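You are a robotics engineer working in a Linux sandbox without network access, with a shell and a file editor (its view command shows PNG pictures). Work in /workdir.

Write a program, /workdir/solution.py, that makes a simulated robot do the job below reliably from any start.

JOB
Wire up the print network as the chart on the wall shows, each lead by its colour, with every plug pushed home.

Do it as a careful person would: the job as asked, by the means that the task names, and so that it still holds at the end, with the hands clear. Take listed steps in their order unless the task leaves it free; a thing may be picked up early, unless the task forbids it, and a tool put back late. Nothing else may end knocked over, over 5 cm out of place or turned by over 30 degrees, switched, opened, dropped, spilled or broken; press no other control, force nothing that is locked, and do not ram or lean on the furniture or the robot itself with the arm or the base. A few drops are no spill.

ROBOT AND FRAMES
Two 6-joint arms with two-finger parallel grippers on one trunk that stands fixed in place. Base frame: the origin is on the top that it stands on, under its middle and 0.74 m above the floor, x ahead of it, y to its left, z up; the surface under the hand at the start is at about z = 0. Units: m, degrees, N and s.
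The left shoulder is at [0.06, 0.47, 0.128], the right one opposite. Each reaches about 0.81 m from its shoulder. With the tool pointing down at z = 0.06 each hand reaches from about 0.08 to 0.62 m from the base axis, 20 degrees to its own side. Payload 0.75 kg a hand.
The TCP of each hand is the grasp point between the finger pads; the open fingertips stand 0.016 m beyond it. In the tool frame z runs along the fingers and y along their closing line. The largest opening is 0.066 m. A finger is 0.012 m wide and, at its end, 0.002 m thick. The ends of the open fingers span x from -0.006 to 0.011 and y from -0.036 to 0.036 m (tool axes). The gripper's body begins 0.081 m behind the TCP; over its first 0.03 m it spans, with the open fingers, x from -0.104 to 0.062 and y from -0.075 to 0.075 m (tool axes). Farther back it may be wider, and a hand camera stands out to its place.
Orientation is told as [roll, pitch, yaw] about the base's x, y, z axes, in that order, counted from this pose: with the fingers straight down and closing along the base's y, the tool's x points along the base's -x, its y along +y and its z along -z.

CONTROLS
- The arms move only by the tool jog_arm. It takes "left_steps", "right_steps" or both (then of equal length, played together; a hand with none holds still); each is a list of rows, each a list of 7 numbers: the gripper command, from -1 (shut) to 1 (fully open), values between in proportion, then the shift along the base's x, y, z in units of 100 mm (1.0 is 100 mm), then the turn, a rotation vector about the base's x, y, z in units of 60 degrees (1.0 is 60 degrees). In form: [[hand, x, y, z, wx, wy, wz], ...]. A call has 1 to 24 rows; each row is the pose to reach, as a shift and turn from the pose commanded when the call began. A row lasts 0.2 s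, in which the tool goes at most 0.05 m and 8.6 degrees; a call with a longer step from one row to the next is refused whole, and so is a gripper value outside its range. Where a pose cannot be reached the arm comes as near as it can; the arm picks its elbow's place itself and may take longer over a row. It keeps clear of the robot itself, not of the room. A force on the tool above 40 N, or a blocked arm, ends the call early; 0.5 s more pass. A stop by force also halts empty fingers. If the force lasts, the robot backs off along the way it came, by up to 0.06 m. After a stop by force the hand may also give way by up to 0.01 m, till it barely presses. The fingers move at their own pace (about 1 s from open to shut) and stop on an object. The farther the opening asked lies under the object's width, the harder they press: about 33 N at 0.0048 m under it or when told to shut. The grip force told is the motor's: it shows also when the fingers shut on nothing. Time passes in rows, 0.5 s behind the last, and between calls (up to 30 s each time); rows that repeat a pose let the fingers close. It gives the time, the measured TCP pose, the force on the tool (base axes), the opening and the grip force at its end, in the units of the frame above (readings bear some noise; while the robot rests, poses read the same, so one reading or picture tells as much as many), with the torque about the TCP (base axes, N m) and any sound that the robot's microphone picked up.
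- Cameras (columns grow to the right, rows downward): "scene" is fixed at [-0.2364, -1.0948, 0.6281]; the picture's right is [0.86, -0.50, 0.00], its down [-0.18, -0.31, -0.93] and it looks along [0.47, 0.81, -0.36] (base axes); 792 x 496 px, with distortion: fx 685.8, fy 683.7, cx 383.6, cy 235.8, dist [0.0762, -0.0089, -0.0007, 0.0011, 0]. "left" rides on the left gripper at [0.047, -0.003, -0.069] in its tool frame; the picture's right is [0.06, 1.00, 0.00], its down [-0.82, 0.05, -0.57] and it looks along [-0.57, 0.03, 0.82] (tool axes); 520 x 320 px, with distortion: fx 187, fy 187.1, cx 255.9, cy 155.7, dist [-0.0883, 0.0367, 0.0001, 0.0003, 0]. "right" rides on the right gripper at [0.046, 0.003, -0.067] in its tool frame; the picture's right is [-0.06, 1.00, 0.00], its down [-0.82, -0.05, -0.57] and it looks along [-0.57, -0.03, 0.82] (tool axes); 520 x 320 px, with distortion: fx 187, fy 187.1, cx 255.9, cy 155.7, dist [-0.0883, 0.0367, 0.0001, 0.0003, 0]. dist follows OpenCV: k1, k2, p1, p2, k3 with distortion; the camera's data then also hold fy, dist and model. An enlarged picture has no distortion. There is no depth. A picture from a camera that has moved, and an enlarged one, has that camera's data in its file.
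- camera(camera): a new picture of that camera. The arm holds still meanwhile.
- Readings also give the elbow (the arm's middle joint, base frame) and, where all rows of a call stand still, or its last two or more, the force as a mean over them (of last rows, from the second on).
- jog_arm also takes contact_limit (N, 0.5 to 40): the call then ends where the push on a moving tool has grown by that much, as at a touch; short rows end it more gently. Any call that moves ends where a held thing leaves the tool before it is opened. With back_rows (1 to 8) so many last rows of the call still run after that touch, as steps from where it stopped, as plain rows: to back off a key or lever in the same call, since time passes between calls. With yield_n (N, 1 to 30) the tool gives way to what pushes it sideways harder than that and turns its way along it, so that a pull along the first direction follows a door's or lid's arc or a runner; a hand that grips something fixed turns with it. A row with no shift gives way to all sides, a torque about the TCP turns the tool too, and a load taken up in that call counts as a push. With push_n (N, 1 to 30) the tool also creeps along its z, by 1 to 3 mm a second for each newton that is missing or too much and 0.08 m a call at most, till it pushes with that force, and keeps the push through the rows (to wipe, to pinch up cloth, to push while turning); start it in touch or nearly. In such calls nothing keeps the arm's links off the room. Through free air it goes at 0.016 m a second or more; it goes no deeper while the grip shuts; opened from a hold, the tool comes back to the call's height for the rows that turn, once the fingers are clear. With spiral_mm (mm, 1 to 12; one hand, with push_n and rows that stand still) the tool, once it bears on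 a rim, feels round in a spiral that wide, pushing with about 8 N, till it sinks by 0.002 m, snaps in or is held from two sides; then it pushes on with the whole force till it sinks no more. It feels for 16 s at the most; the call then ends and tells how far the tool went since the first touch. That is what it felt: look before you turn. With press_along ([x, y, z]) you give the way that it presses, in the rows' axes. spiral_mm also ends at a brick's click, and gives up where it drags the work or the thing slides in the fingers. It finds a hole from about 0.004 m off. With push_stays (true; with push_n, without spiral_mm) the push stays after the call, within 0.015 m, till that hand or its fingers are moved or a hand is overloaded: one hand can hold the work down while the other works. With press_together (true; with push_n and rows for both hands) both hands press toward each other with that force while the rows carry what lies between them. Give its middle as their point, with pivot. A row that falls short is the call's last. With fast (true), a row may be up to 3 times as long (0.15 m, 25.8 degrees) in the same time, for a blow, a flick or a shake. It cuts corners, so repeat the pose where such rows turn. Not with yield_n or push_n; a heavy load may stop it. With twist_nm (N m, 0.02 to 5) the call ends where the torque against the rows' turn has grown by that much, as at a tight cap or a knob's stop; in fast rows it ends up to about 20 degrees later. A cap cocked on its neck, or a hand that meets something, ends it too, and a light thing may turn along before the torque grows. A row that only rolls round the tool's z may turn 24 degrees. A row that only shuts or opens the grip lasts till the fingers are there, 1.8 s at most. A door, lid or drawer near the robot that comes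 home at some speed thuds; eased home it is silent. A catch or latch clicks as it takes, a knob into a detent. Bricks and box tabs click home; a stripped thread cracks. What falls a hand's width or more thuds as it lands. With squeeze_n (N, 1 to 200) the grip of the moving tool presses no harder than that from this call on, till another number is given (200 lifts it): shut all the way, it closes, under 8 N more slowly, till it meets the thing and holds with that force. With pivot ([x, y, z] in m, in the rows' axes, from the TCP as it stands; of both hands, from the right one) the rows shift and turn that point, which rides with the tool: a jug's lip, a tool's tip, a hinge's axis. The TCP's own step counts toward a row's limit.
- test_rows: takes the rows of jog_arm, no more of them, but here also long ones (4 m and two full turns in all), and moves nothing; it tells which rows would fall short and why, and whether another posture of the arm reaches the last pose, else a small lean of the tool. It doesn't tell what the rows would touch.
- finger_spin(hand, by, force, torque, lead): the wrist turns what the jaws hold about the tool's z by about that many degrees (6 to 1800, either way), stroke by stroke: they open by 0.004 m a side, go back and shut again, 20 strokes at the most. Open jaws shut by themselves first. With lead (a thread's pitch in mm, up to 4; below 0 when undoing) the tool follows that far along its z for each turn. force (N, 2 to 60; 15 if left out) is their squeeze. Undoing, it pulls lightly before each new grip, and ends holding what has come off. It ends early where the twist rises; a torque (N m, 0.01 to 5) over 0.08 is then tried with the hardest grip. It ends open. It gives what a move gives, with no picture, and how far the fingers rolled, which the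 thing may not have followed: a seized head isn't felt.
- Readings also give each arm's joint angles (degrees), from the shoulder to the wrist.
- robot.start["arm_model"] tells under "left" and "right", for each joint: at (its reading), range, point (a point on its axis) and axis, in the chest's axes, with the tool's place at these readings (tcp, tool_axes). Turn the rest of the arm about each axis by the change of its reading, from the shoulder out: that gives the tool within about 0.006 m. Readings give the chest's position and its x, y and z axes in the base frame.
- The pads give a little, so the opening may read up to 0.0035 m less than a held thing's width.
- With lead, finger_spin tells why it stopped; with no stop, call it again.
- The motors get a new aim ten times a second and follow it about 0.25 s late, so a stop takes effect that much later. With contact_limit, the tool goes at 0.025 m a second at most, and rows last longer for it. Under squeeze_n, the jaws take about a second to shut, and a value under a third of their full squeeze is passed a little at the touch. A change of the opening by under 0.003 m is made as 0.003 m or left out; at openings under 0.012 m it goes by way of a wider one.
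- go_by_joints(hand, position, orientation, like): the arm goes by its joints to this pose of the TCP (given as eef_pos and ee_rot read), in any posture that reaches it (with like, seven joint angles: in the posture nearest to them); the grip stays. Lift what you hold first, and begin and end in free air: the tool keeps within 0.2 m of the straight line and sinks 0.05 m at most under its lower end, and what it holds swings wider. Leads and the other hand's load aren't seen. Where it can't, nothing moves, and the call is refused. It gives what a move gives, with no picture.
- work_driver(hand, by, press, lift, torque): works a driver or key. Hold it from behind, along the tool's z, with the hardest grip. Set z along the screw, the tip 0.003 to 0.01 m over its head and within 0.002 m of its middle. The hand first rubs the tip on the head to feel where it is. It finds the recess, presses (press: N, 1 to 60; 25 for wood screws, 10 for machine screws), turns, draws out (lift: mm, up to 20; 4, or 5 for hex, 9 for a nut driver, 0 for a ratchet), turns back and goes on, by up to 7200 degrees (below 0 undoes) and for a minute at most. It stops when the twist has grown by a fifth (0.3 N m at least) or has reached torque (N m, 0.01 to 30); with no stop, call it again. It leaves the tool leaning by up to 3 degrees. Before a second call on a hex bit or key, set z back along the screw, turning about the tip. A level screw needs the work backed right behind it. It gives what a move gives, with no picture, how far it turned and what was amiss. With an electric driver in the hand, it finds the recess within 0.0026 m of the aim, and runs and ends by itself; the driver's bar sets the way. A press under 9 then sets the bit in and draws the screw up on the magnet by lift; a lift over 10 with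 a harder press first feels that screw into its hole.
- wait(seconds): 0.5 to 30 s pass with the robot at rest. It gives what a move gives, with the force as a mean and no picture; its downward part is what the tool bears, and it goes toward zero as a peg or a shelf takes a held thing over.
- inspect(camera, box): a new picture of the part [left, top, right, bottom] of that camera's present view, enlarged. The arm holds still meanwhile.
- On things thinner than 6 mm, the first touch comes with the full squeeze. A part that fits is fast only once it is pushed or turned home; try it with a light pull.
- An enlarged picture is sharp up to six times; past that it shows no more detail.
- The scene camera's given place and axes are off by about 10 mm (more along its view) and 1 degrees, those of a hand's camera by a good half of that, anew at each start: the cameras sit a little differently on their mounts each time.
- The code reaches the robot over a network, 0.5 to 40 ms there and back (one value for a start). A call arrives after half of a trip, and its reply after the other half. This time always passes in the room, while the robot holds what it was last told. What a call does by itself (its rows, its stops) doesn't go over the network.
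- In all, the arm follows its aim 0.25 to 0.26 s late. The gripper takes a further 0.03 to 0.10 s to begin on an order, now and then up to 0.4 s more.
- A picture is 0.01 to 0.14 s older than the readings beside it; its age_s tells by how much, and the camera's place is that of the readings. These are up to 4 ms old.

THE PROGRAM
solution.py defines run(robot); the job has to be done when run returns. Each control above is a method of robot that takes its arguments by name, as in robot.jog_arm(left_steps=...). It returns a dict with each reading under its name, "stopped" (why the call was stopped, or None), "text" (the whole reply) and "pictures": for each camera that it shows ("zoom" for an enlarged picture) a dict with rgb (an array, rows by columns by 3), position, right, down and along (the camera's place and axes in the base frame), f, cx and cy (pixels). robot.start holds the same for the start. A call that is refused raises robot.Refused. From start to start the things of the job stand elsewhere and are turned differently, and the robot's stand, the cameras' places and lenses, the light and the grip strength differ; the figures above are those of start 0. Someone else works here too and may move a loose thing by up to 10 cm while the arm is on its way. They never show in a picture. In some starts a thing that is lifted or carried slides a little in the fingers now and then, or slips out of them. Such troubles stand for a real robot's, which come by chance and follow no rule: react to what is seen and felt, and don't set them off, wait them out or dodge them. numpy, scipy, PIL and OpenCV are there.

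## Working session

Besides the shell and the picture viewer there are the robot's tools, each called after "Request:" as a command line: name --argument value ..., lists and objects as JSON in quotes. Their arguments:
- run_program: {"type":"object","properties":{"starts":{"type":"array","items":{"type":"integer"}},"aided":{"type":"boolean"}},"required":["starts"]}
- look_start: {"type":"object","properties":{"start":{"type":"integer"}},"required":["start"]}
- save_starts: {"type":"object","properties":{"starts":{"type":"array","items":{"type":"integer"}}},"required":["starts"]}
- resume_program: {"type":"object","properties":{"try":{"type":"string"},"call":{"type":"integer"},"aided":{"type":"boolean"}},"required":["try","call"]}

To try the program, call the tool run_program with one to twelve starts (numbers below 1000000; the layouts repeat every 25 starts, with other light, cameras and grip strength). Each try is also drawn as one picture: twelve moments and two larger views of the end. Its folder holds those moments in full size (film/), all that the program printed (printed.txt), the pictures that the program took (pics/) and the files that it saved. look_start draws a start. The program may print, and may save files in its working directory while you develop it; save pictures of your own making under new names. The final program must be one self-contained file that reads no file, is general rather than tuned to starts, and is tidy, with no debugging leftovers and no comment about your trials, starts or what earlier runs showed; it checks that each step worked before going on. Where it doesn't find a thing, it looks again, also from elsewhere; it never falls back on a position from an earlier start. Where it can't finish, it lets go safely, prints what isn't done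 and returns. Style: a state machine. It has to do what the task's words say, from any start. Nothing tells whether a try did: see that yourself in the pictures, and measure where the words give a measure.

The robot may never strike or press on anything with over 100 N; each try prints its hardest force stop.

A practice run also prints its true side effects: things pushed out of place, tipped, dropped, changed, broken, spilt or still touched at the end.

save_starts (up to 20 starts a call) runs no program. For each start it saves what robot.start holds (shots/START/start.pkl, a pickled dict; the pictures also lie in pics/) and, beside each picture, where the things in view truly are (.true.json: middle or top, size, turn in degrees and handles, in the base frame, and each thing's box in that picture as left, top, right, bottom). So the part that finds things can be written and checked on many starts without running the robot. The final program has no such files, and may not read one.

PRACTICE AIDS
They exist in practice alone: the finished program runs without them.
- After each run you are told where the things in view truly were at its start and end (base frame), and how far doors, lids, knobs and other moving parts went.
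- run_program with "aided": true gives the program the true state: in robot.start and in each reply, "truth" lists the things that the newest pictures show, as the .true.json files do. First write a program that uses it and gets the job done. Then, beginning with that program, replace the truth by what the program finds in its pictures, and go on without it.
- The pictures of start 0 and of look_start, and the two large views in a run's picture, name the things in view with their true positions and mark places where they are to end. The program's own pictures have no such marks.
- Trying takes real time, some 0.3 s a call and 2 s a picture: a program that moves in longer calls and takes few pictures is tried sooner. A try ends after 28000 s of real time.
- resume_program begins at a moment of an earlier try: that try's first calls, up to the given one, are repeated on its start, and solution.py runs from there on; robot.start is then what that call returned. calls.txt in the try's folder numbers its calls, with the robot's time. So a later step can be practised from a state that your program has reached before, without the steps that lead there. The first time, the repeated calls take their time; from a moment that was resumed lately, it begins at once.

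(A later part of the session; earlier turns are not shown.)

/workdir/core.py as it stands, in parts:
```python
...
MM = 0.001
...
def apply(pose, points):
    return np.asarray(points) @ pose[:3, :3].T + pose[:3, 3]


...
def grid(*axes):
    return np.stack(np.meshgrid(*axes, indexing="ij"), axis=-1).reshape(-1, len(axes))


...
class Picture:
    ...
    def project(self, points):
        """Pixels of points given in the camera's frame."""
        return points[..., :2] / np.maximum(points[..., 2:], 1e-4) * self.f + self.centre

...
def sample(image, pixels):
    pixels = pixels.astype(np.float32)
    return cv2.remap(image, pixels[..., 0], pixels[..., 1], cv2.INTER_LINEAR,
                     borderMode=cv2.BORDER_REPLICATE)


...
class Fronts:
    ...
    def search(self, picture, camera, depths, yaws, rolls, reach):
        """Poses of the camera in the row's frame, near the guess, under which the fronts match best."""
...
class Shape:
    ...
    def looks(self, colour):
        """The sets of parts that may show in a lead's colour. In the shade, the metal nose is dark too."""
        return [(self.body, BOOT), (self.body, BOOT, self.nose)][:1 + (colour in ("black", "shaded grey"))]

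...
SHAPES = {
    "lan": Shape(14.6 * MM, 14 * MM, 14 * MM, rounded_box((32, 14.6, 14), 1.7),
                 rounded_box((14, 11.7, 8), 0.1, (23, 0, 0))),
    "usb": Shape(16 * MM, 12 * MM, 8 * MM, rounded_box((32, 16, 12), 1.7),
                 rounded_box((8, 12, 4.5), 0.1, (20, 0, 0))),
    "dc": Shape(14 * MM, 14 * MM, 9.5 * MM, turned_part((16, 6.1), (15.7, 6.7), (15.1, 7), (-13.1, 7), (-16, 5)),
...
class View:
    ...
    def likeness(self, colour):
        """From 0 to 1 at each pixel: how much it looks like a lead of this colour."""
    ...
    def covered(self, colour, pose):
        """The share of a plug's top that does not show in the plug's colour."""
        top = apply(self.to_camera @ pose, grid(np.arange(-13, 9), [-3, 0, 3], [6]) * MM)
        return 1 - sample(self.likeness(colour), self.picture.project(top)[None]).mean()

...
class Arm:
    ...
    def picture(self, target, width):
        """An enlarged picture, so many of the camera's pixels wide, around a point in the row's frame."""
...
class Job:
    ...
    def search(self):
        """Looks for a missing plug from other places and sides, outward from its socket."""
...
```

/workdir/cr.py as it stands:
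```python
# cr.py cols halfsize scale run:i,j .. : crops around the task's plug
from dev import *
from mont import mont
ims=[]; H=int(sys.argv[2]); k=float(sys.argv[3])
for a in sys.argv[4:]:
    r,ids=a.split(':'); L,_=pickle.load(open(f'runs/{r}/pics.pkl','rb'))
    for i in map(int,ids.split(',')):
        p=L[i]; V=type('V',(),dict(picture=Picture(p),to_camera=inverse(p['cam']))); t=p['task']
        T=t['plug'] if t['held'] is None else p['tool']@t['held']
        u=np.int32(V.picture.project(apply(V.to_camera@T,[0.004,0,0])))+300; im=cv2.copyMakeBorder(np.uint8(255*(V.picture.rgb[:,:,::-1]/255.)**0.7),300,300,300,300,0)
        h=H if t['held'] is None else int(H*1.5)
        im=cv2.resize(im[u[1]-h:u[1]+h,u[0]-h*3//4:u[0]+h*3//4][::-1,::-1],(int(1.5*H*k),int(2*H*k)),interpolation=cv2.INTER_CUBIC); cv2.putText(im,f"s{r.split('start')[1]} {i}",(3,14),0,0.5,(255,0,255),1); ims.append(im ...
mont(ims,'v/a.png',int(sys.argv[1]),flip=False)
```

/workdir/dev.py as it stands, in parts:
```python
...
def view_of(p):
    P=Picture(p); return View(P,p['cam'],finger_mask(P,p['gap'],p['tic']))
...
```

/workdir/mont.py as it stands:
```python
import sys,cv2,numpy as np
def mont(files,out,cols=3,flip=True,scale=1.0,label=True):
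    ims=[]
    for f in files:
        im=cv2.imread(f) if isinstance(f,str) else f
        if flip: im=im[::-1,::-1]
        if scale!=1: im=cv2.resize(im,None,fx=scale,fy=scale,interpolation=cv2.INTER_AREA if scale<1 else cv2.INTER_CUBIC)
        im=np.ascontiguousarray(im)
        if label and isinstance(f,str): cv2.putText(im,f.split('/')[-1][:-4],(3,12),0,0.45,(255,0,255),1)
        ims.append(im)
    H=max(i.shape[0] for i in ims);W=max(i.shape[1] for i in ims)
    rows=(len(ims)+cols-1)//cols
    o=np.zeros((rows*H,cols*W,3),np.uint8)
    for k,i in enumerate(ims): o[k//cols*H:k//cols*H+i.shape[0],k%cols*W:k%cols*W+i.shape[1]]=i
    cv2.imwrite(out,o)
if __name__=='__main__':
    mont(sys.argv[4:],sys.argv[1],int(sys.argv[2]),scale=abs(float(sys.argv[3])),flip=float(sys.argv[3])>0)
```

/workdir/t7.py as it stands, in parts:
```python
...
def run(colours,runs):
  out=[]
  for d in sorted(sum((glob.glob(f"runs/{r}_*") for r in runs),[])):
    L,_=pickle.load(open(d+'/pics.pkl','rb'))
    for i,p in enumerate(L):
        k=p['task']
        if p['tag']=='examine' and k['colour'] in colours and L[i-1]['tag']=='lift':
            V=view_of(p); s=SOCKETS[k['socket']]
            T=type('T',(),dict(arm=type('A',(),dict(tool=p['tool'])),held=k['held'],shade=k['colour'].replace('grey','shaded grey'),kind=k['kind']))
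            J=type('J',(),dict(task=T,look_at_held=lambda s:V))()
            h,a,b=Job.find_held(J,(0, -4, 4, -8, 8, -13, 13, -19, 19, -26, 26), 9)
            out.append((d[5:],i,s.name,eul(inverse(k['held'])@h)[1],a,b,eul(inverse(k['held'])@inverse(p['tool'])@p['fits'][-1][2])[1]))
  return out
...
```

View /workdir/v/a.png

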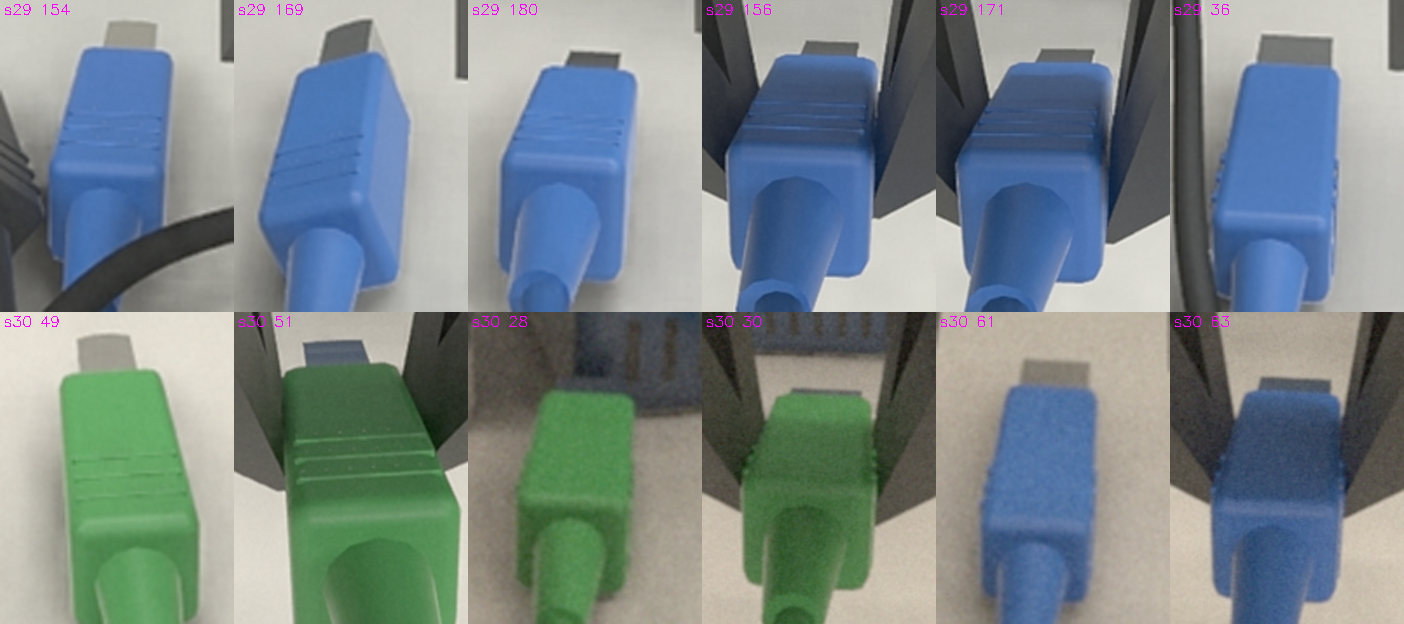

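```bash
cd /workdir && python3 - <<'EOF'
import glob,re,collections
for d in sorted(glob.glob('runs/03[247]_*')+glob.glob('runs/04[01]_*')):
    D=collections.defaultdict(collections.Counter); F=[]
    for t in open(d+'/log.txt').read().split('\n==')[1:]:
        c=t.split()[0]; h=re.search('left|right',t)[0][0]; k=dict(red='dc',orange='dc',black='usb',grey='usb').get(c,'lan')
        m=re.search(r'held [^\n]*gap (\S+) (\S+)',t)
        if m: D[k+h][m[1]]+=1; F.append(float(m[2]))
    print(d[5:].replace('_start','s'),'%.0fN'%(sum(F)/len(F)),' '.join(k+':'+','.join(f'{g}x{n}' for g,n in sorted(v.items())) for k,v in sorted(D.items())))
EOF
```

```text
032s0 33N dcr:12.8x4 lanl:13.8x4 lanr:13.8x2 usbl:14.7x2 usbr:14.7x2
032s11 33N dcr:12.8x1,12.9x2,13.0x1 lanl:13.8x3,14.0x1 lanr:13.8x2 usbl:14.9x2 usbr:14.9x2
032s12 33N dcr:13.0x4 lanl:13.7x6 usbl:14.8x2 usbr:14.8x2,15.1x1
032s14 33N dcr:12.7x2,13.0x2 lanl:13.9x4 lanr:13.9x2 usbl:14.9x2 usbr:14.9x2
034s10 33N dcr:12.9x3,13.0x1 lanl:13.8x4 lanr:13.8x2 usbl:14.8x1,15.0x1 usbr:14.8x2
034s13 33N dcr:13.0x4 lanl:13.7x4 lanr:13.7x2 usbl:14.8x2 usbr:14.8x2
034s4 33N dcr:12.9x4 lanl:13.7x3,14.0x1 lanr:13.7x2 usbl:14.8x2 usbr:14.8x2
034s5 33N dcr:12.9x4 lanl:13.8x4,13.9x1 lanr:13.9x1 usbl:14.8x2 usbr:14.8x1,15.0x1
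034s6 33N dcr:12.8x4 lanl:13.6x3,14.0x1 lanr:13.6x2 usbl:14.8x2 usbr:14.8x2
034s7 33N dcr:12.8x1,13.0x2,13.1x1 lanl:13.9x5 lanr:13.9x1 usbl:14.8x2 usbr:14.8x1,14.9x1
034s8 33N dcr:12.8x1,13.0x3 lanl:13.9x5 lanr:13.9x1 usbl:14.8x1,14.9x1 usbr:14.8x2
034s9 33N dcr:12.8x2,13.0x2 lanl:13.9x4 lanr:13.9x2 usbl:14.7x2 usbr:14.7x2
037s15 33N dcr:12.8x1,12.9x3 lanl:13.8x4 lanr:13.8x2 usbl:14.8x2 usbr:14.8x2
037s16 33N dcr:12.8x2,13.0x2 lanl:13.9x4 lanr:13.9x2 usbl:14.7x2 usbr:14.7x1,14.9x1
037s17 33N dcr:13.0x4 lanl:13.7x3,14.0x2 lanr:13.7x1,14.0x1 usbl:14.8x2 usbr:14.8x2
037s18 33N dcr:12.8x2,13.0x2 lanl:13.9x4 lanr:13.9x2 usbl:14.8x2 usbr:14.8x2
037s19 33N dcr:12.9x3,13.3x1 lanl:13.7x4,14.0x2 lanr:13.7x1 usbl:14.8x2 usbr:14.8x2
037s20 33N dcr:12.9x4 lanl:13.8x4 lanr:13.8x2 usbl:14.8x2 usbr:14.8x1,15.0x1
037s21 33N dcr:12.8x3,13.0x1 lanl:13.8x4,14.0x2 usbl:14.8x2 usbr:14.8x3
037s22 33N dcr:13.0x4 lanl:13.7x4,14.0x2 lanr:13.7x2 usbl:14.8x2 usbr:14.8x2
037s23 33N dcr:13.0x4 lanl:13.8x3,13.9x1 lanr:13.8x2 usbl:14.7x2 usbr:14.7x2
037s24 33N dcr:12.6x1,12.9x3 lanl:13.8x3,14.1x1 lanr:13.8x2 usbl:14.7x2 usbr:14.7x2
040s26 33N dcr:13.0x4 lanl:13.9x6 usbl:14.7x2 usbr:14.7x1,15.0x1
040s28 33N dcr:12.9x4 lanl:13.7x5 lanr:13.7x1 usbl:14.8x2 usbr:14.8x2
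041s25 33N dcr:13.0x4 lanl:13.9x4 lanr:13.9x2 usbl:14.9x2 usbr:14.9x2
041s27 33N dcr:12.7x2,12.9x2,13.0x2 lanl:13.8x2,13.9x2 lanr:13.8x2 usbl:14.8x2 usbr:14.8x1,15.0x1
041s29 33N dcr:12.9x5 lanl:13.3x4,13.7x4,14.0x1 lanr:13.7x1 usbl:14.8x5 usbr:14.8x2
041s30 33N dcr:12.9x4 lanl:13.7x6 lanr:13.3x1,13.7x2 usbl:14.8x2 usbr:14.8x2
041s31 33N dcr:12.8x1,13.0x3 lanl:13.9x4 lanr:13.9x2 usbl:14.7x3 usbr:14.7x1,15.0x1
041s32 33N dcr:12.9x4 lanl:13.9x4 lanr:13.9x2 usbl:15.0x2 usbr:15.0x2
041s33 33N dcr:12.8x1,13.0x3 lanl:13.8x6,13.9x1 lanr:13.8x1 usbl:14.7x2 usbr:14.7x2
041s34 33N dcr:12.7x1,13.0x4 lanl:13.9x4 lanr:13.9x2 usbl:14.9x2 usbr:14.9x2
041s35 33N dcr:12.5x1,12.9x3 lanl:13.9x4 lanr:13.9x3 usbl:14.9x2 usbr:14.9x2
041s36 33N dcr:12.7x3,13.0x1 lanl:13.9x4 lanr:13.9x2 usbl:14.9x2 usbr:14.9x2
041s37 33N dcr:12.9x4 lanl:13.7x5,14.1x1 usbl:14.8x2 usbr:14.8x2
041s38 32N dcr:12.9x2,13.0x2 lanl:13.8x4 lanr:13.8x2 usbl:14.8x2 usbr:14.8x2
```

```bash
cd /workdir && cat > t9.py <<'EOF'
from dev import *
import glob
rows=[]
for d in sorted(sum((glob.glob(f"runs/{r}_*") for r in sys.argv[1:]),[])):
    L,_=pickle.load(open(d+'/pics.pkl','rb'))
    for i,p in enumerate(L):
        if p['tag']!='lift': continue
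        k=p['task']; V=view_of(p); T=V.to_camera@p['tool']@k['held']; sh=SHAPES[k['kind']]; c=k['colour'].replace('grey','shaded grey')
        s=[]
        for y in (-5,-2.5,0,2.5,5):
            z=sh.height/2/MM-1 if k['kind']!='dc' else np.sqrt(36-y*y)
            s.append(1-sample(V.likeness(c),V.picture.project(apply(T,grid(np.arange(-13,9),[y],[z])*MM))[None]).mean())
        rows.append((max(s),d[5:],i,k['colour'],np.round(s,2),V.covered(c,p['tool']@k['held'])))
rows.sort(key=lambda r:-r[0]); print(len(rows))
for r in rows[:24]: print(*r[1:5],'%.2f'%r[5])
open('/tmp/args','w').write(' '.join(f'{r[1]}:{r[2]}' for r in rows[:24]))
EOF
python3 t9.py 034 037 040 041; python3 cr.py 8 70 1.5 $(cat /tmp/args); grep -h -B3 'INDIRECT-CORD' runs/041*/log.txt | grep 'covered' | tr '\n' ' '
```

```text
477
034_start10 70 black [1.   0.56 0.   0.   0.  ] 0.24
034_start4 31 blue [0.08 0.03 0.   0.   1.  ] 0.08
034_start9 63 grey [0.17 0.   0.   0.74 1.  ] 0.30
041_start34 95 yellow [0.   0.   0.05 0.5  0.89] 0.22
034_start7 69 orange [0.   0.   0.   0.   0.78] 0.11
041_start29 37 blue [0.02 0.   0.   0.   0.76] 0.00
041_start29 63 black [0.71 0.   0.   0.   0.  ] 0.00
034_start10 41 black [0.   0.   0.17 0.39 0.66] 0.30
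034_start9 52 yellow [0.21 0.4  0.61 0.66 0.56] 0.55
034_start13 75 red [0.   0.33 0.51 0.58 0.63] 0.48
041_start34 32 black [0.46 0.49 0.54 0.37 0.14] 0.46
041_start37 92 grey [0.52 0.4  0.35 0.37 0.36] 0.39
037_start15 54 grey [0.37 0.32 0.29 0.28 0.26] 0.26
037_start15 72 grey [0.35 0.28 0.18 0.18 0.18] 0.18
041_start27 64 yellow [0.   0.   0.   0.12 0.3 ] 0.05
041_start33 24 grey [0.08 0.12 0.16 0.18 0.28] 0.13
041_start33 89 grey [0.16 0.17 0.18 0.2  0.24] 0.14
034_start5 72 grey [0.24 0.18 0.11 0.07 0.06] 0.10
034_start9 59 green [0.14 0.15 0.18 0.18 0.21] 0.17
041_start37 74 grey [0.15 0.16 0.15 0.19 0.21] 0.15
034_start5 40 grey [0.2  0.17 0.14 0.11 0.12] 0.14
034_start8 24 grey [0.   0.   0.03 0.13 0.17] 0.06
034_start8 72 grey [0.01 0.02 0.02 0.08 0.17] 0.05
034_start9 78 red [0.   0.   0.17 0.   0.  ] 0.06
    covered 0.13     covered 0.72 
```

View /workdir/v/a.png

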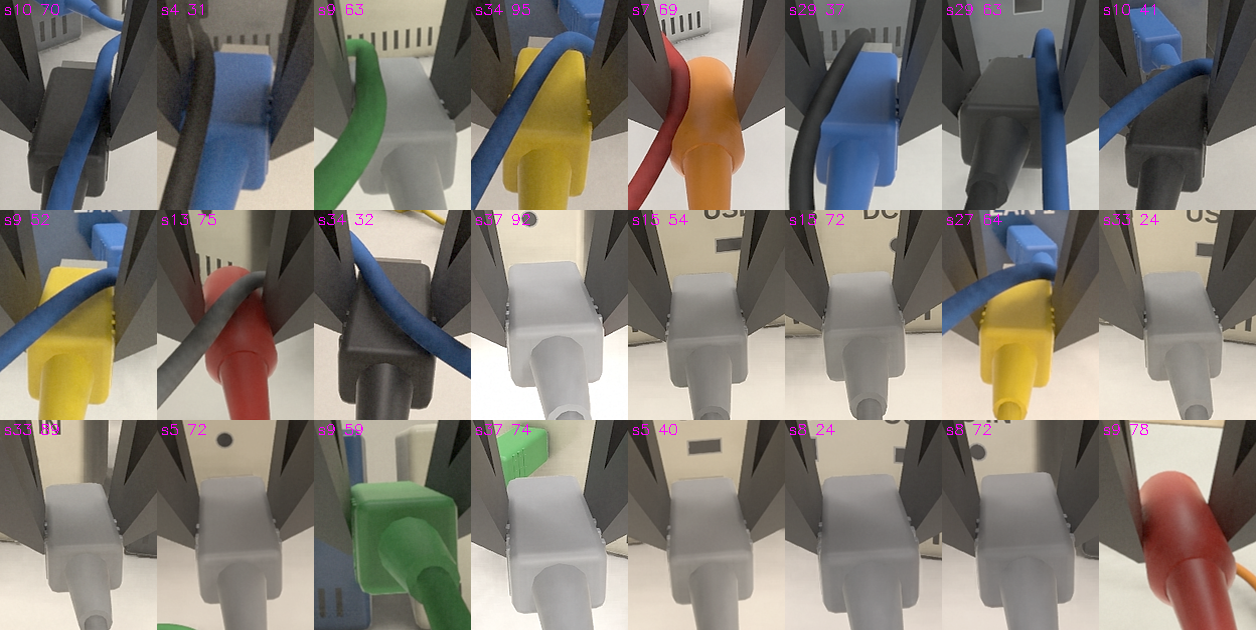

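```bash
cd /workdir && wc -l src/* && cat src/70_job*
```

```text
  170 src/10_geom.py
   47 src/20_font.py
  208 src/30_row.py
   52 src/35_fingers.py
  320 src/40_plugs.py
   37 src/45_chart.py
  398 src/50_arm.py
  700 src/70_job.py
 1932 total


# ---------------------------------------------------------------------------------------------
# The job
# ---------------------------------------------------------------------------------------------

WIDE, NEAR, CLOSE = 320, 260, 220       # widths of the enlarged pictures, in the camera's pixels
OPENING = 26 * MM                       # wide enough for a plug, narrow enough for its neighbours
NARROW = 18 * MM                        # for a cord
HOVER = 45 * MM
GRIPS = np.array([4, 4, -1, 8]) * MM    # grasp points behind a plug's middle, for one try after another
TILTS = (30, 30, 40, 25)                # of the hand, likewise
AIMS = np.array([0.7, 0.7, 2.7, -1.3]) * MM         # heights above a socket's middle, likewise
PUSHES = ((10, 0, 0), (17, 0, 0), (18, 2, 0), (18, -2, 0), (18, 0, 1.5), (18, 0, -1.5),     # N, pitch, yaw
          (23, 3, 0), (23, -3, 0), (23, 0, 2.5), (23, 0, -2.5), (27, 1.5, 0), (27, -1.5, 0))
MOST_SETBACKS = 9                       # for one socket, or for all that belongs to no socket
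MOST_SEARCHES = 8                       # for one lead
SURVEY = [(-0.11, y) for y in (-0.38, -0.16, 0.06, 0.27)]


def backed(tool, distance):
    return tool @ frame(origin=(0, 0, -distance))


def home(socket):
    """The pose of a plug that is pushed home."""
    return shifted(socket.pose, [-BODY / 2 - 2 * MM, 0, 0])


def leaning(socket):
    """The pose of a plug that has come out and hangs by its tip."""
    return socket.pose @ frame(turn([0, -25 * DEG, 0])) @ frame(origin=-SHAPES[socket.kind].tip)


def grasp_for(plug, kind, tilt, behind=GRIPS[0]):
    """The tool's pose for taking a plug, on the table or in a socket, down to its underside."""
    height = SHAPES[kind].height / 2
    level = frame(turn([0, 0, heading(plug)]), [*plug[:2, 3], height if plug[2, 3] < 0.03 else plug[2, 3]])
    reach = -(hand_points(0)[:4] @ tilted(tilt).T)[:, 2].min()
    return level @ frame(tilted(tilt), [-behind, 0, reach + 1.2 * MM - height])


def crowding(tool, sockets):
    """From 0 to 1: how much the plugs in these sockets are in the way of the open fingers."""
    spines = [apply(home(socket), SPINE - [15 * MM, 0, 0]) for socket in sockets]
    return ramp(min((finger_distance(tool, OPENING, spine) for spine in spines), default=1), 12 * MM, 0)


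@dataclass
class Task:
    """One plug on its way into one socket."""
    colour: str
    socket: Socket
    plug: Plug
    arm: Arm
    tilt: float
    direct: bool = True         # if not, it first has to be laid down somewhere handier
    by_cord: bool = False       # the fingers can't get at it where it is
    latched: bool = False       # it has snapped in before and was only drawn out a little, so it won't snap again
    run_up: float = 0           # how far behind it the fingers come down
    held: np.ndarray = None     # its pose in the tool's frame
    entries: int = 0

    @property
    def kind(self):
        return self.socket.kind

    @property
    def shape(self):
        return SHAPES[self.kind]

    @property
    def gripped(self):
        return self.arm.opening == 0 and -3.5 * MM < self.arm.gap - self.shape.width < 1.5 * MM

    @property
    def shade(self):
        """The name of the colour that the plug shows between the fingers."""
        return self.colour.replace("grey", "shaded grey")

    @property
    def snapped(self):
        return "snap" in self.arm.heard

    @property
    def backward(self):
        """The level direction from the plug, as it was last seen, toward its cord."""
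        return -unit(self.plug.pose[:3, 0] * [1, 1, 0])

    @property
    def tip_in_tool(self):
        return apply(self.held, self.shape.tip)

    @property
    def tip(self):
        """Where the plug's tip is, from the middle of the socket's mouth."""
        return apply(self.arm.tool, self.tip_in_tool) - self.socket.pose[:3, 3]

    def tool_at(self, depth, aside=(0, 0), pitch=0, yaw=0):
        """The tool's pose at which the plug's tip is this deep in its socket."""
        tip = self.socket.pose @ frame(turn([0, pitch * DEG, yaw * DEG]), [depth, *aside])
        return tip @ frame(origin=-self.shape.tip) @ inverse(self.held)

    def check_grip(self):
        if not self.gripped:
            raise Setback("the fingers don't hold the plug")

    def is_well_held(self):
        """Whether the fingers have the middle of the plug's body, so that a push won't turn it in them."""
        fingertips = apply(inverse(self.held), hand_points(0)[:4])
        pitch = np.arcsin((tilted(self.tilt) @ self.held[:3, 0])[2])
        return -7 * MM < fingertips[:, 0].mean() < 10 * MM and fingertips[:, 2].min() < 0 and abs(pitch) < 14 * DEG

    def press(self, force, pitch=0, yaw=0):
        goal = self.tool_at(self.tip[0] + np.sign(force) * MM, self.tip[1:], pitch, yaw)
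        return self.arm.press(goal, self.tip_in_tool, force)


class Job:
    """The state machine. Each state is a method that returns the next state, or None at the end."""

    def __init__(self, robot):
        self.troubles = Setback, robot.Refused
        self.left, self.right = Arm(robot, "left"), Arm(robot, "right")
        self.working = None
        self.calibrated = []
        self.wiring = {}                                    # socket: colour
        self.loose = {colour: [] for colour in COLOURS}     # the plugs on the table
        self.proud = {}                                     # socket: a plug that is in it, but not home
        self.seated = set()
        self.checked = set()
        self.setbacks = Counter()
        self.failed_checks = Counter()
        self.searches = Counter()
        self.task = None

    def run(self, state):
        while state is not None:
            try:
                state = self.step(state)
            except self.troubles as trouble:
                state = self.after_setback(state, trouble)

    def step(self, state):
        return state()

    def after_setback(self, state, trouble):
        task = self.task
        print(f"{state.__name__}{f' ({task.socket.name})' if task else ''}: {trouble}")
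        if state == self.finish:
            return None
        self.setbacks[task and task.socket] += 1
        if self.setbacks[None] > MOST_SETBACKS:
            return self.finish
        if task is None or state == self.release:
            self.task = None
            return self.choose
        lost = task.arm.gap < 2 * MM
        if lost and state in (self.enter, self.push, self.withdraw):
            self.proud[task.socket] = Plug(home(task.socket), 0)
        if lost or task.held is None or state == self.put_down:
            return self.release
        return self.withdraw if state in (self.enter, self.push) else self.put_down

    # Looking

    def park(self, arm):
        arm.travel(inverse(arm.calibration.row()) @ frame(tilted(0), [0.34, 0.42 * arm.side, 0.21]))

    def use(self, arm):
        if self.working is not arm:
            self.park(self.left if arm is self.right else self.right)
            self.working = arm
        return arm

    def look(self, target, width, held=(), sockets=()):
        """A view from where the working arm is. It shows no plugged-in plug but those in `sockets`."""
        def hulls(among):
            return [hull for socket in among for hull in SHAPES[socket.kind].hulls(home(socket))]

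        return self.working.look(target, width, hulls({*self.seated, *self.proud} - {*sockets}),
                                 [*held, *hulls(sockets)])

    def face(self, target, distance, below, tilts, yaws=(0, 20, -20, 40, -40)):
        """Turns a hand's camera on the target. Returns whether an arm could."""
        arms = [self.left, self.right] if target[1] > -0.06 else [self.right, self.left]
        if abs(target[1] + 0.06) < 0.08:
            arms.sort(key=lambda arm: arm is not self.working)
        for arm in arms:
            pose = arm.viewpoint(target, distance, below, tilts, yaws)
            if pose is not None:
                with suppress(Unreachable):
                    self.use(arm).travel(pose, FULL_GAP)
                    return True
        return False

    def open_sockets(self, colour):
        return [socket for socket in SOCKETS
                if self.wiring[socket] == colour and socket not in self.seated and socket not in self.proud]

    def missing(self):
        """The open sockets of the leads that have a plug whose place is not known."""
        return [socket for colour, plugs in self.loose.items() for socket in self.open_sockets(colour)
                if len(plugs) < len(self.open_sockets(colour)) and self.setbacks[socket] < MOST_SETBACKS]

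    def note_plugs(self, view, colour):
        """Brings the list of a colour's loose plugs up to date, and returns the ones in view."""
        sockets = self.open_sockets(colour)
        least = 0.35 if all(self.searches[socket] < 4 for socket in sockets) else 0.22
        seen = view.loose_plugs(colour, sockets[0].kind, least)[:len(sockets)] if sockets else []
        kept = [plug for plug in self.loose[colour] if not view.shows_plug(plug.pose)
                and all(separation(plug.pose, other.pose) > 12 * MM for other in seen)]
        self.loose[colour] = sorted(seen + kept, key=lambda plug: -plug.score - 0.25 * (plug in seen))[:len(sockets)]
        return seen

    def look_at_table(self, x, y, distances=(0.33, 0.28), yaws=(0, 20, -20, 40, -40)):
        if any(self.face(np.array([x, y, 0]), distance, 24, (10, 0, -10, 20), yaws) for distance in distances):
            view = self.look(np.array([x + 0.02, y, 0]), WIDE)
            for colour in COLOURS:
                self.note_plugs(view, colour)

    def look_at_held(self):
        expected = self.task.arm.tool @ self.task.held
        return self.look(apply(expected, [5 * MM, 0, 5 * MM]), CLOSE, held=self.task.shape.hulls(expected))

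    def find_held(self, pitches, reach):
        """Fits the plug in the hand to a new picture. Returns its pose in the tool's frame, how well
        that matches, and how well the pose known so far matches."""
        task, arm, view = self.task, self.task.arm, self.look_at_held()
        expected = arm.tool @ task.held
        poses = [expected @ frame(turn([0, pitch * DEG, 0])) for pitch in pitches]
        shifts = grid(np.arange(-reach, reach + 1), [0], np.arange(-reach, reach + 1)) * MM @ expected[:3, :3].T
        lead = task.shade, task.kind
        start, best = view.best_match(*lead, poses, shifts)
        near, score = view.best_match(*lead, poses[:1], shifts[np.abs(shifts).max(axis=1) < 3.5 * MM])
        start, prior = (near, expected) if score > best - 0.08 else (start, start)
        pose = view.refine(*lead, start, prior, spread(np.array([2, 0.4, 1.5]), np.array([0.7, 2.5, 0.7])))
        return inverse(arm.tool) @ pose, view.match(*lead, pose)[0], view.match(*lead, expected)[0]

    def find_in_socket(self, view, socket):
        colour = self.wiring[socket]
        poses = [socket.pose @ frame(turn([0, 0, yaw * DEG])) @ inverse(socket.pose) @ home(socket)
                 for yaw in (0, 6, -6, 12, -12, 19, -19)]
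        start, _ = view.best_match(colour, socket.kind, poses, grid(np.arange(-12, 3.1, 0.5), [0], [0]) * MM)
        pose = view.refine(colour, socket.kind, start, start, spread(np.array([2, 0.7, 0.3]), 1))
        return Plug(pose, view.match(colour, socket.kind, pose)[0])

    # Planning

    def way(self, plug, socket):
        """The arm and the tilt that best take a plug at this pose to a socket, or None."""
        options, liked = [], TILTS[self.setbacks[socket] % len(TILTS)]
        for arm in (self.left, self.right):
            for tilt in sorted(range(15, 51, 5), key=lambda tilt: abs(tilt - liked - 1)):
                end = grasp_for(home(socket), socket.kind, tilt)
                ease = arm.ease_at(end, OPENING)
                if ease > 0.3:
                    ease = min(ease, 0.3 + arm.ease_at(shifted(end, [-0.05, 0, 0.02]), OPENING))
                if ease > 0.3:
                    ease = min(ease, 0.2 + self.ease_of_pick(arm, plug, socket.kind, tilt))
                if ease > 0.3:
                    options.append((ease - abs(tilt - liked) / 60 + 0.1 * (arm is self.working), arm, tilt))
                if ease >= 1:
                    break
        return max(options, key=lambda option: option[0])[1:] if options else None

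    def ease_of_pick(self, arm, plug, kind, tilt):
        grasp = grasp_for(plug, kind, tilt)
        return min(1 - 0.8 * crowding(grasp, self.seated),
                   *(arm.ease_at(pose, OPENING) for pose in (grasp, backed(grasp, HOVER))))

    def cord_from(self, socket, plug=None):
        """About where the cord hangs and lies, as far as it rests on this plug being in this socket."""
        colour = self.wiring[socket]
        seated = [home(other) for other in self.seated - {socket} if self.wiring[other] == colour]
        loose = [other.pose for other in self.loose[colour] if other is not plug]
        course = cord_course(home(socket), [*seated, *loose, home(socket)][0])
        return np.vstack([apply(home(socket), SPINE)[:, :2], course if seated else course[:len(course) // 2]])

    def handy_spot(self, task, near):
        """A free place on the table, near a point, from which a plug can go to its socket."""
        others = [plug.pose for plugs in self.loose.values() for plug in plugs]
        cords = [self.cord_from(socket) for socket in self.seated]
        spots = [frame(turn([0, 0, yaw * DEG]), [x, near[1] + y, task.shape.height / 2])
                 for x, y, yaw in grid([-0.09, -0.12, -0.15, -0.18], np.arange(-0.15, 0.16, 0.015), [0, 20, -20])]

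        def cost(spot):
            taken = sum(ramp(separation(spot, other), 0.035, 0.015) for other in others)
            taken += max((ramp(distance_to_grip(cord, spot), 0.035, 0.012) for cord in cords), default=0)
            taken += ramp(separation(spot, task.plug.pose), 0.025, 0.01) / 3
            return taken + 3 * abs(spot[1, 3] - near[1]) + abs(spot[0, 3] + 0.1) + abs(heading(spot)) / 5

        for spot in sorted(spots, key=cost):
            if self.ease_of_pick(task.arm, spot, task.kind, task.tilt) > 0.3 and self.way(spot, task.socket):
                return spot
        raise Setback("no place to lay the plug down")

    def task_for(self, plug, socket):
        colour, way = self.wiring[socket], self.way(plug.pose, socket)
        if socket in self.proud:
            return way and Task(colour, socket, plug, *way, by_cord=plug.pose[2, 0] > 0.3,
                                latched=self.failed_checks[socket] in (1, 3))
        picks = ((self.ease_of_pick(arm, plug.pose, socket.kind, tilt) - abs(tilt - 15) / 100, arm, tilt)
                 for arm in (self.left, self.right) for tilt in range(-20, 61, 10))
< truncated lines 315-420 >
...socket in self.missing() and -0.56 < socket.y + y < 0.45:
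                self.look_at_table(x, socket.y + y, (0.25,), yaws)
        return self.choose

    def grasp_pose(self):
        task = self.task
        return grasp_for(task.plug.pose, task.kind, task.tilt, GRIPS[self.setbacks[task.socket] % len(GRIPS)])

    def run_up(self, view):
        """How far behind the plug the fingers come down so as not to land on a cord, and the clutter there."""
        task, options = self.task, []
        fingers = grid([-5, 2, 9], [-15, -12, 12, 15], [0, 8, 16]) * MM
        for distance in (0, 0.012, 0.024, 0.036):
            landing = shifted(self.grasp_pose(), task.backward * distance)
            if not distance or task.arm.ease_at(backed(landing, HOVER / 2)) > 0.1:
                options.append((distance, view.clutter(apply(landing, fingers))))
        return min(options, key=lambda option: 2 * option[0] + option[1])

    def approach(self):
        """Brings the open hand over the plug and makes sure, from close by, how it lies."""
        task, arm = self.task, self.use(self.task.arm)
        self.checked.clear()
        hover = backed(self.grasp_pose(), HOVER)
        arm.opening = OPENING
        arm.travel(arm.first_reachable(shifted(hover, [0, 0, 0.04]), hover))
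        for _ in range(3):
            arm.move(backed(self.grasp_pose(), HOVER), rest=1)
            was = task.plug.pose
            view = self.look(was[:3, 3], NEAR, sockets={task.socket} & {*self.proud})
            if task.socket in self.proud:
                seen = [plug for plug in [self.find_in_socket(view, task.socket)] if plug.score > 0.3]
            else:
                seen = self.note_plugs(view, task.colour)
            task.plug = min(seen, key=lambda plug: np.linalg.norm(plug.pose[:3, 3] - was[:3, 3]), default=task.plug)
            change = between(was, task.plug.pose)
            change = max(np.linalg.norm(change[:2]) / (10 * MM), abs(change[5]) / (12 * DEG))
            if not seen or change > 3:
                break
            if change < 1 and task.socket in self.proud:
                return self.grasp
            if change < 1:
                task.run_up, clutter = self.run_up(view)
                buried = clutter > 0.06 or view.covered(task.colour, task.plug.pose) > 0.12
                return self.take_cord if buried and self.setbacks[task.socket] < 2 else self.grasp
        self.proud.pop(task.socket, None)
        raise Setback("the plug is not where it was")

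    def descend(self, waypoints, goal):
        """Lowers the open fingers, checking that nothing holds them up, and shuts them."""
        arm = self.task.arm
        for pose in [*waypoints, *[goal] * 3]:
            arm.move(pose, stride=0.014, rest=1)
            if np.linalg.norm(between(arm.tool, pose)[:3] / [11 * MM, 11 * MM, 6.5 * MM]) > 1:
                raise Setback("something is in the hand's way")
            error = np.linalg.norm(between(arm.tool, goal)[:3] / [3.5 * MM, 3.5 * MM, 1.8 * MM])
            if error < 1:
                break
        if error > 3:
            raise Setback("the fingers don't get down beside the plug")
        arm.grip(0)

    def grasp(self):
        task, arm, goal = self.task, self.task.arm, self.grasp_pose()
        landing = shifted(goal, task.backward * task.run_up)
        self.descend([backed(landing, 18 * MM), *[landing] * (task.run_up > 0)], goal)
        if task.socket in self.proud and not task.gripped:
            self.proud[task.socket] = Plug(leaning(task.socket), 0)
        task.check_grip()
        held = inverse(arm.tool) @ task.plug.pose
        axis = unit(held[:3, 0] * [1, 0, 1])
        task.held = frame(np.column_stack([axis, [0, 1, 0], np.cross(axis, [0, 1, 0])]), held[:3, 3] * [1, 0, 1])
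        self.loose[task.colour] = [plug for plug in self.loose[task.colour] if plug is not task.plug]
        return self.push if self.proud.pop(task.socket, None) else self.lift

    def lift(self):
        """Draws the plug back from under cords and plugged-in plugs before it goes up."""
        task, arm = self.task, self.task.arm
        start = arm.tool
        back = task.backward * np.clip(start[0, 3] + 0.09, 0.035, 0.07)
        high = arm.first_reachable(*(shifted(start, back * share + [0, 0, 0.055]) for share in (1, 0.6, 0.3)),
                                   backed(start, HOVER))
        low = shifted(high, [0, 0, start[2, 3] + 0.01 - high[2, 3]])
        arm.move(shifted(start, [0, 0, 0.006]), low, high, stride=0.015)
        task.check_grip()
        if not task.direct:
            return self.put_down
        if self.look_at_held().covered(task.shade, arm.tool @ task.held) > 0.28:
            raise Setback("a cord is caught between the fingers")
        return self.examine

    def cord_grasp(self, view):
        """The arm and its pose that best take the cord: near the plug, and clear of all else."""
        task, options = self.task, []
        fingers = grid([-5, 2, 9], [-11, -8, 8, 11], [8, 16]) * MM
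        for index, (point, shown) in enumerate(view.follow_cord(task.colour, task.plug.pose)):
            for tilt in (30, 15, 45, 0) if shown > 0.4 else ():
                grasp = shifted(grasp_for(point, task.kind, tilt, 8 * MM), [0, 0, -1.2 * MM])
                cost = crowding(shifted(grasp, [0.015, 0, 0]), self.seated) + 4 * view.clutter(apply(grasp, fingers)) \
                    + 0.04 * index + abs(tilt - 30) / 150 + 60 * (point[2, 3] - 3 * MM) - shown
                options += [(cost + 0.2 * (arm is not task.arm), arm, grasp) for arm in (self.left, self.right)]
        for _, arm, grasp in sorted(options, key=lambda option: option[0]):
            if min(arm.ease_at(pose, NARROW) for pose in (grasp, backed(grasp, HOVER))) > 0.3:
                return arm, grasp
        raise Setback("no place to take the cord")

    def take_cord(self):
        """Looks from the side that shows the cord apart from its other end, then takes it."""
        task = self.task
        self.checked.clear()
        self.proud.pop(task.socket, None)
        ends = [other.y for other in self.seated if self.wiring[other] == task.colour]
        target = apply(task.plug.pose, [-0.05, 0, 0])
        aside = np.array([0, sum(np.copysign(0.05, target[1] - y) for y in ends), 0])
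        if not any(self.face(target + shift, 0.21, 16, (0, 10, -10, 20)) for shift in (aside, 0)):
            raise Unreachable("no view of the cord")
        view = self.look(target, NEAR)
        seen = [plug for plug in self.note_plugs(view, task.colour) if separation(plug.pose, task.plug.pose) < 8 * MM]
        task.plug = seen[0] if seen and task.plug.pose[2, 0] < 0.3 else task.plug
        self.loose[task.colour] = [plug for plug in self.loose[task.colour] if plug is not task.plug]
        task.arm, grasp = self.cord_grasp(view)
        arm = self.use(task.arm)
        arm.opening = NARROW
        arm.travel(arm.first_reachable(backed(grasp, 2 * HOVER), backed(grasp, HOVER)))
        self.descend([backed(grasp, 18 * MM)], grasp)
        if not 1.2 * MM < arm.gap < 7 * MM:
            raise Setback("the fingers don't hold the cord")
        return self.drag

    def drag(self):
        """Draws the plug along the table, back first and then aside, to where it can be taken."""
        task, arm = self.task, self.task.arm
        start = arm.tool
        trail = np.linalg.norm(start[:2, 3] - task.plug.pose[:2, 3])
        task.tilt = TILTS[0]
        spot = self.handy_spot(task, task.plug.pose[:3, 3])
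        goal = arm.first_reachable(*(shifted(grasp_for(spot, task.kind, tilt, trail), [0, 0, 5 * MM])
                                     for tilt in (30, 15, 0)))
        back = shifted(start, [np.clip(goal[0, 3] - start[0, 3], -0.03, 0), 0, 5 * MM])
        arm.move(shifted(start, [0, 0, 5 * MM]), back, goal, stride=0.012, rest=1)
        task.plug = Plug(spot, 0)
        self.setbacks[task.socket] += 1
        return self.release

    def examine(self):
        """Measures how the plug sits in the fingers, before its socket and against the bare table."""
        task, arm = self.task, self.task.arm
        before = task.tool_at(-0.08, (0, 0.018))
        dipped = [moved(before, np.array([0, 0, 0, 0, dip * DEG, 0])) for dip in (22, 29, 36, 14, 7)]
        arm.travel(arm.first_reachable(*dipped, task.tool_at(-0.05, (0, 0.018))))
        task.check_grip()
        held, score, _ = self.find_held((0, -4, 4, -8, 8, -13, 13, -19, 19, -26, 26), 9)
        if score < 0.4:
            raise Setback("the plug does not show between the fingers")
        task.held = held
        if not task.is_well_held() or arm.ease_at(task.tool_at(task.shape.nose_length), OPENING) < 0:
            raise Setback("the plug has slid too far in the fingers")
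        return self.align

    def align(self):
        """Brings the tip to the socket along the camera's line of sight, where a picture errs least."""
        task, arm = self.task, self.task.arm
        sight = (task.tool_at(0) @ inverse(arm.calibration.tool_in_camera))[:3, 3] - task.socket.pose[:3, 3]
        reach = unit(task.socket.pose[:2, 3] - arm.shoulder[:2])
        skid = 2 * MM * reach[0] * reach[1]         # an arm that pushes at a slant slides toward its own line

        def aside(depth):
            return sight[1:] / sight[0] * depth + [-skid, AIMS[task.entries]]

        arm.travel(task.tool_at(-0.04, aside(-0.04)))
        arm.move(task.tool_at(-14 * MM, aside(-14 * MM)), stride=0.009, rest=1)
        task.check_grip()
        held, score, before = self.find_held((0, -4, 4, -8, 8, -13, 13), 6)
        if score > max(0.7, before + 0.2) and not task.entries:
            task.held = held
        for _ in range(8):
            depth = task.tip[0]
            if depth > -1.5 * MM or (depth > -3.5 * MM and np.linalg.norm(task.tip[1:] - aside(-MM)) < 0.8 * MM):
                break
            depth = min(0.55 * depth, -2 * MM)
            arm.edge_forward(task.tool_at(depth, aside(depth)), task.tip_in_tool)
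        return self.enter

    def enter(self):
        task, arm = self.task, self.task.arm
        arm.heard.discard("snap")
        sank = arm.feel_for_hole(4 if task.entries else 3)
        task.check_grip()
        entered = (sank or task.tip[0] > 3 * MM) and np.linalg.norm(task.tip[1:]) < 6 * MM
        return self.push if entered or task.snapped else self.withdraw

    def push(self):
        """Pushes harder and harder, rocking the plug so that it can't jam, until it snaps home."""
        task, arm = self.task, self.task.arm
        start = task.tip
        for push in PUSHES[:6] if task.latched else PUSHES:
            slid = np.abs(task.tip - start) > np.array([11, 4.5, 4.5]) * MM
            if task.snapped or slid.any() or not task.gripped or task.press(*push):
                break
        arm.relax()
        if not (task.snapped or task.latched):
            return self.withdraw
        self.seated.add(task.socket)
        return self.release

    def withdraw(self):
        """Pulls the plug out for another try. One that sticks is let go, to be gripped anew."""
        task, arm = self.task, self.task.arm
        free, task.latched = max(3 * MM, task.tip[0] - 4 * MM), False
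        for force in (-9, -16, -24):
            task.press(force)
            if task.tip[0] < free:
                break
        else:
            arm.relax()
            self.proud[task.socket] = Plug(home(task.socket), 0)
            self.setbacks[task.socket] += 1
            return self.release
        arm.move(task.tool_at(-0.04, (0, 0.01)), stride=0.012)
        task.check_grip()
        task.entries += 1
        if task.entries < len(AIMS):
            return self.examine
        self.setbacks[task.socket] += 1
        return self.put_down

    def put_down(self):
        task, arm = self.task, self.task.arm
        spot = self.handy_spot(task, arm.tool[:3, 3])
        level = spot @ inverse(task.held)
        lowest = apply(level, hand_points(0)[:4])[:, 2].min()
        goals = shifted(level, [0, 0, max(2 * MM, 4 * MM - lowest)]), shifted(grasp_for(spot, task.kind, task.tilt), [0, 0, 2 * MM])
        goal = backed(arm.first_reachable(*(backed(goal, HOVER) for goal in goals)), -HOVER)
        arm.travel(backed(goal, HOVER))
        arm.move(goal, stride=0.012, rest=1)
        task.plug = Plug(spot, 0)
        self.setbacks[task.socket] += not task.direct
        return self.release

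    def release(self):
        """Lets go and backs away, then looks how the plugs lie that this may have moved."""
        task, arm = self.task, self.task.arm
        places = [task.socket.y, *(plug.pose[1, 3] for plug in self.loose[task.colour])]
        if task.socket not in self.seated:
            places = [arm.tool[1, 3], task.plug.pose[1, 3]]
        arm.grip(OPENING)
        clear = backed(arm.tool, 0.035)
        arm.move(clear, arm.first_reachable(shifted(clear, [-0.02, 0, 0.04]), shifted(clear, [0, 0, 0.03]), clear), stride=0.015)
        self.task = None
        if self.open_sockets(task.colour):
            self.look_at_table(-0.11, np.mean(places))
        return self.choose

    def check(self):
        """Looks from above whether the plugs of a few neighbouring sockets are home."""
        waiting = sorted(self.seated - self.checked, key=lambda socket: -socket.y)
        sockets = [socket for socket in waiting if waiting[0].y - socket.y < 0.14]
        target = np.array([-0.02, (sockets[0].y + sockets[-1].y) / 2, SOCKET_HEIGHT * MM])
        sightings = {socket: [] for socket in sockets}
        for distance, tilts in ((0.2, (0, 10, -10, 20)), (0.17, (15, 25, 5))):
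            if self.face(target, distance, 16, tilts):
                view = self.look(target, NEAR, sockets=sockets)
                for socket in sockets:
                    plug = self.find_in_socket(view, socket)
                    sightings[socket].append(plug)
                    gap = -apply(plug.pose, [BODY / 2, 0, 0])[0]
                    if plug.score > 0.3 and gap < (1.9 + 0.4 * min(self.failed_checks[socket], 2)) * MM:
                        self.checked.add(socket)
            if self.checked.issuperset(sockets):
                break
        for socket in set(sockets) - self.checked:
            self.seated.remove(socket)
            self.setbacks[socket] += 1
            self.failed_checks[socket] += 1
            plug = max(sightings[socket], key=lambda plug: plug.score, default=None)
            if plug and plug.score > 0.3:
                self.proud[socket] = plug
        return self.choose

    def finish(self):
        for socket in SOCKETS:
            if socket not in self.checked:
                print(f"Not done: no {self.wiring.get(socket, 'known')} plug is home in {socket.name}.")
        for arm in (self.left, self.right):
            if arm.opening < OPENING:
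                arm.grip(OPENING)
            self.park(arm)


def run(robot):
    job = Job(robot)
    job.run(job.choose)
```

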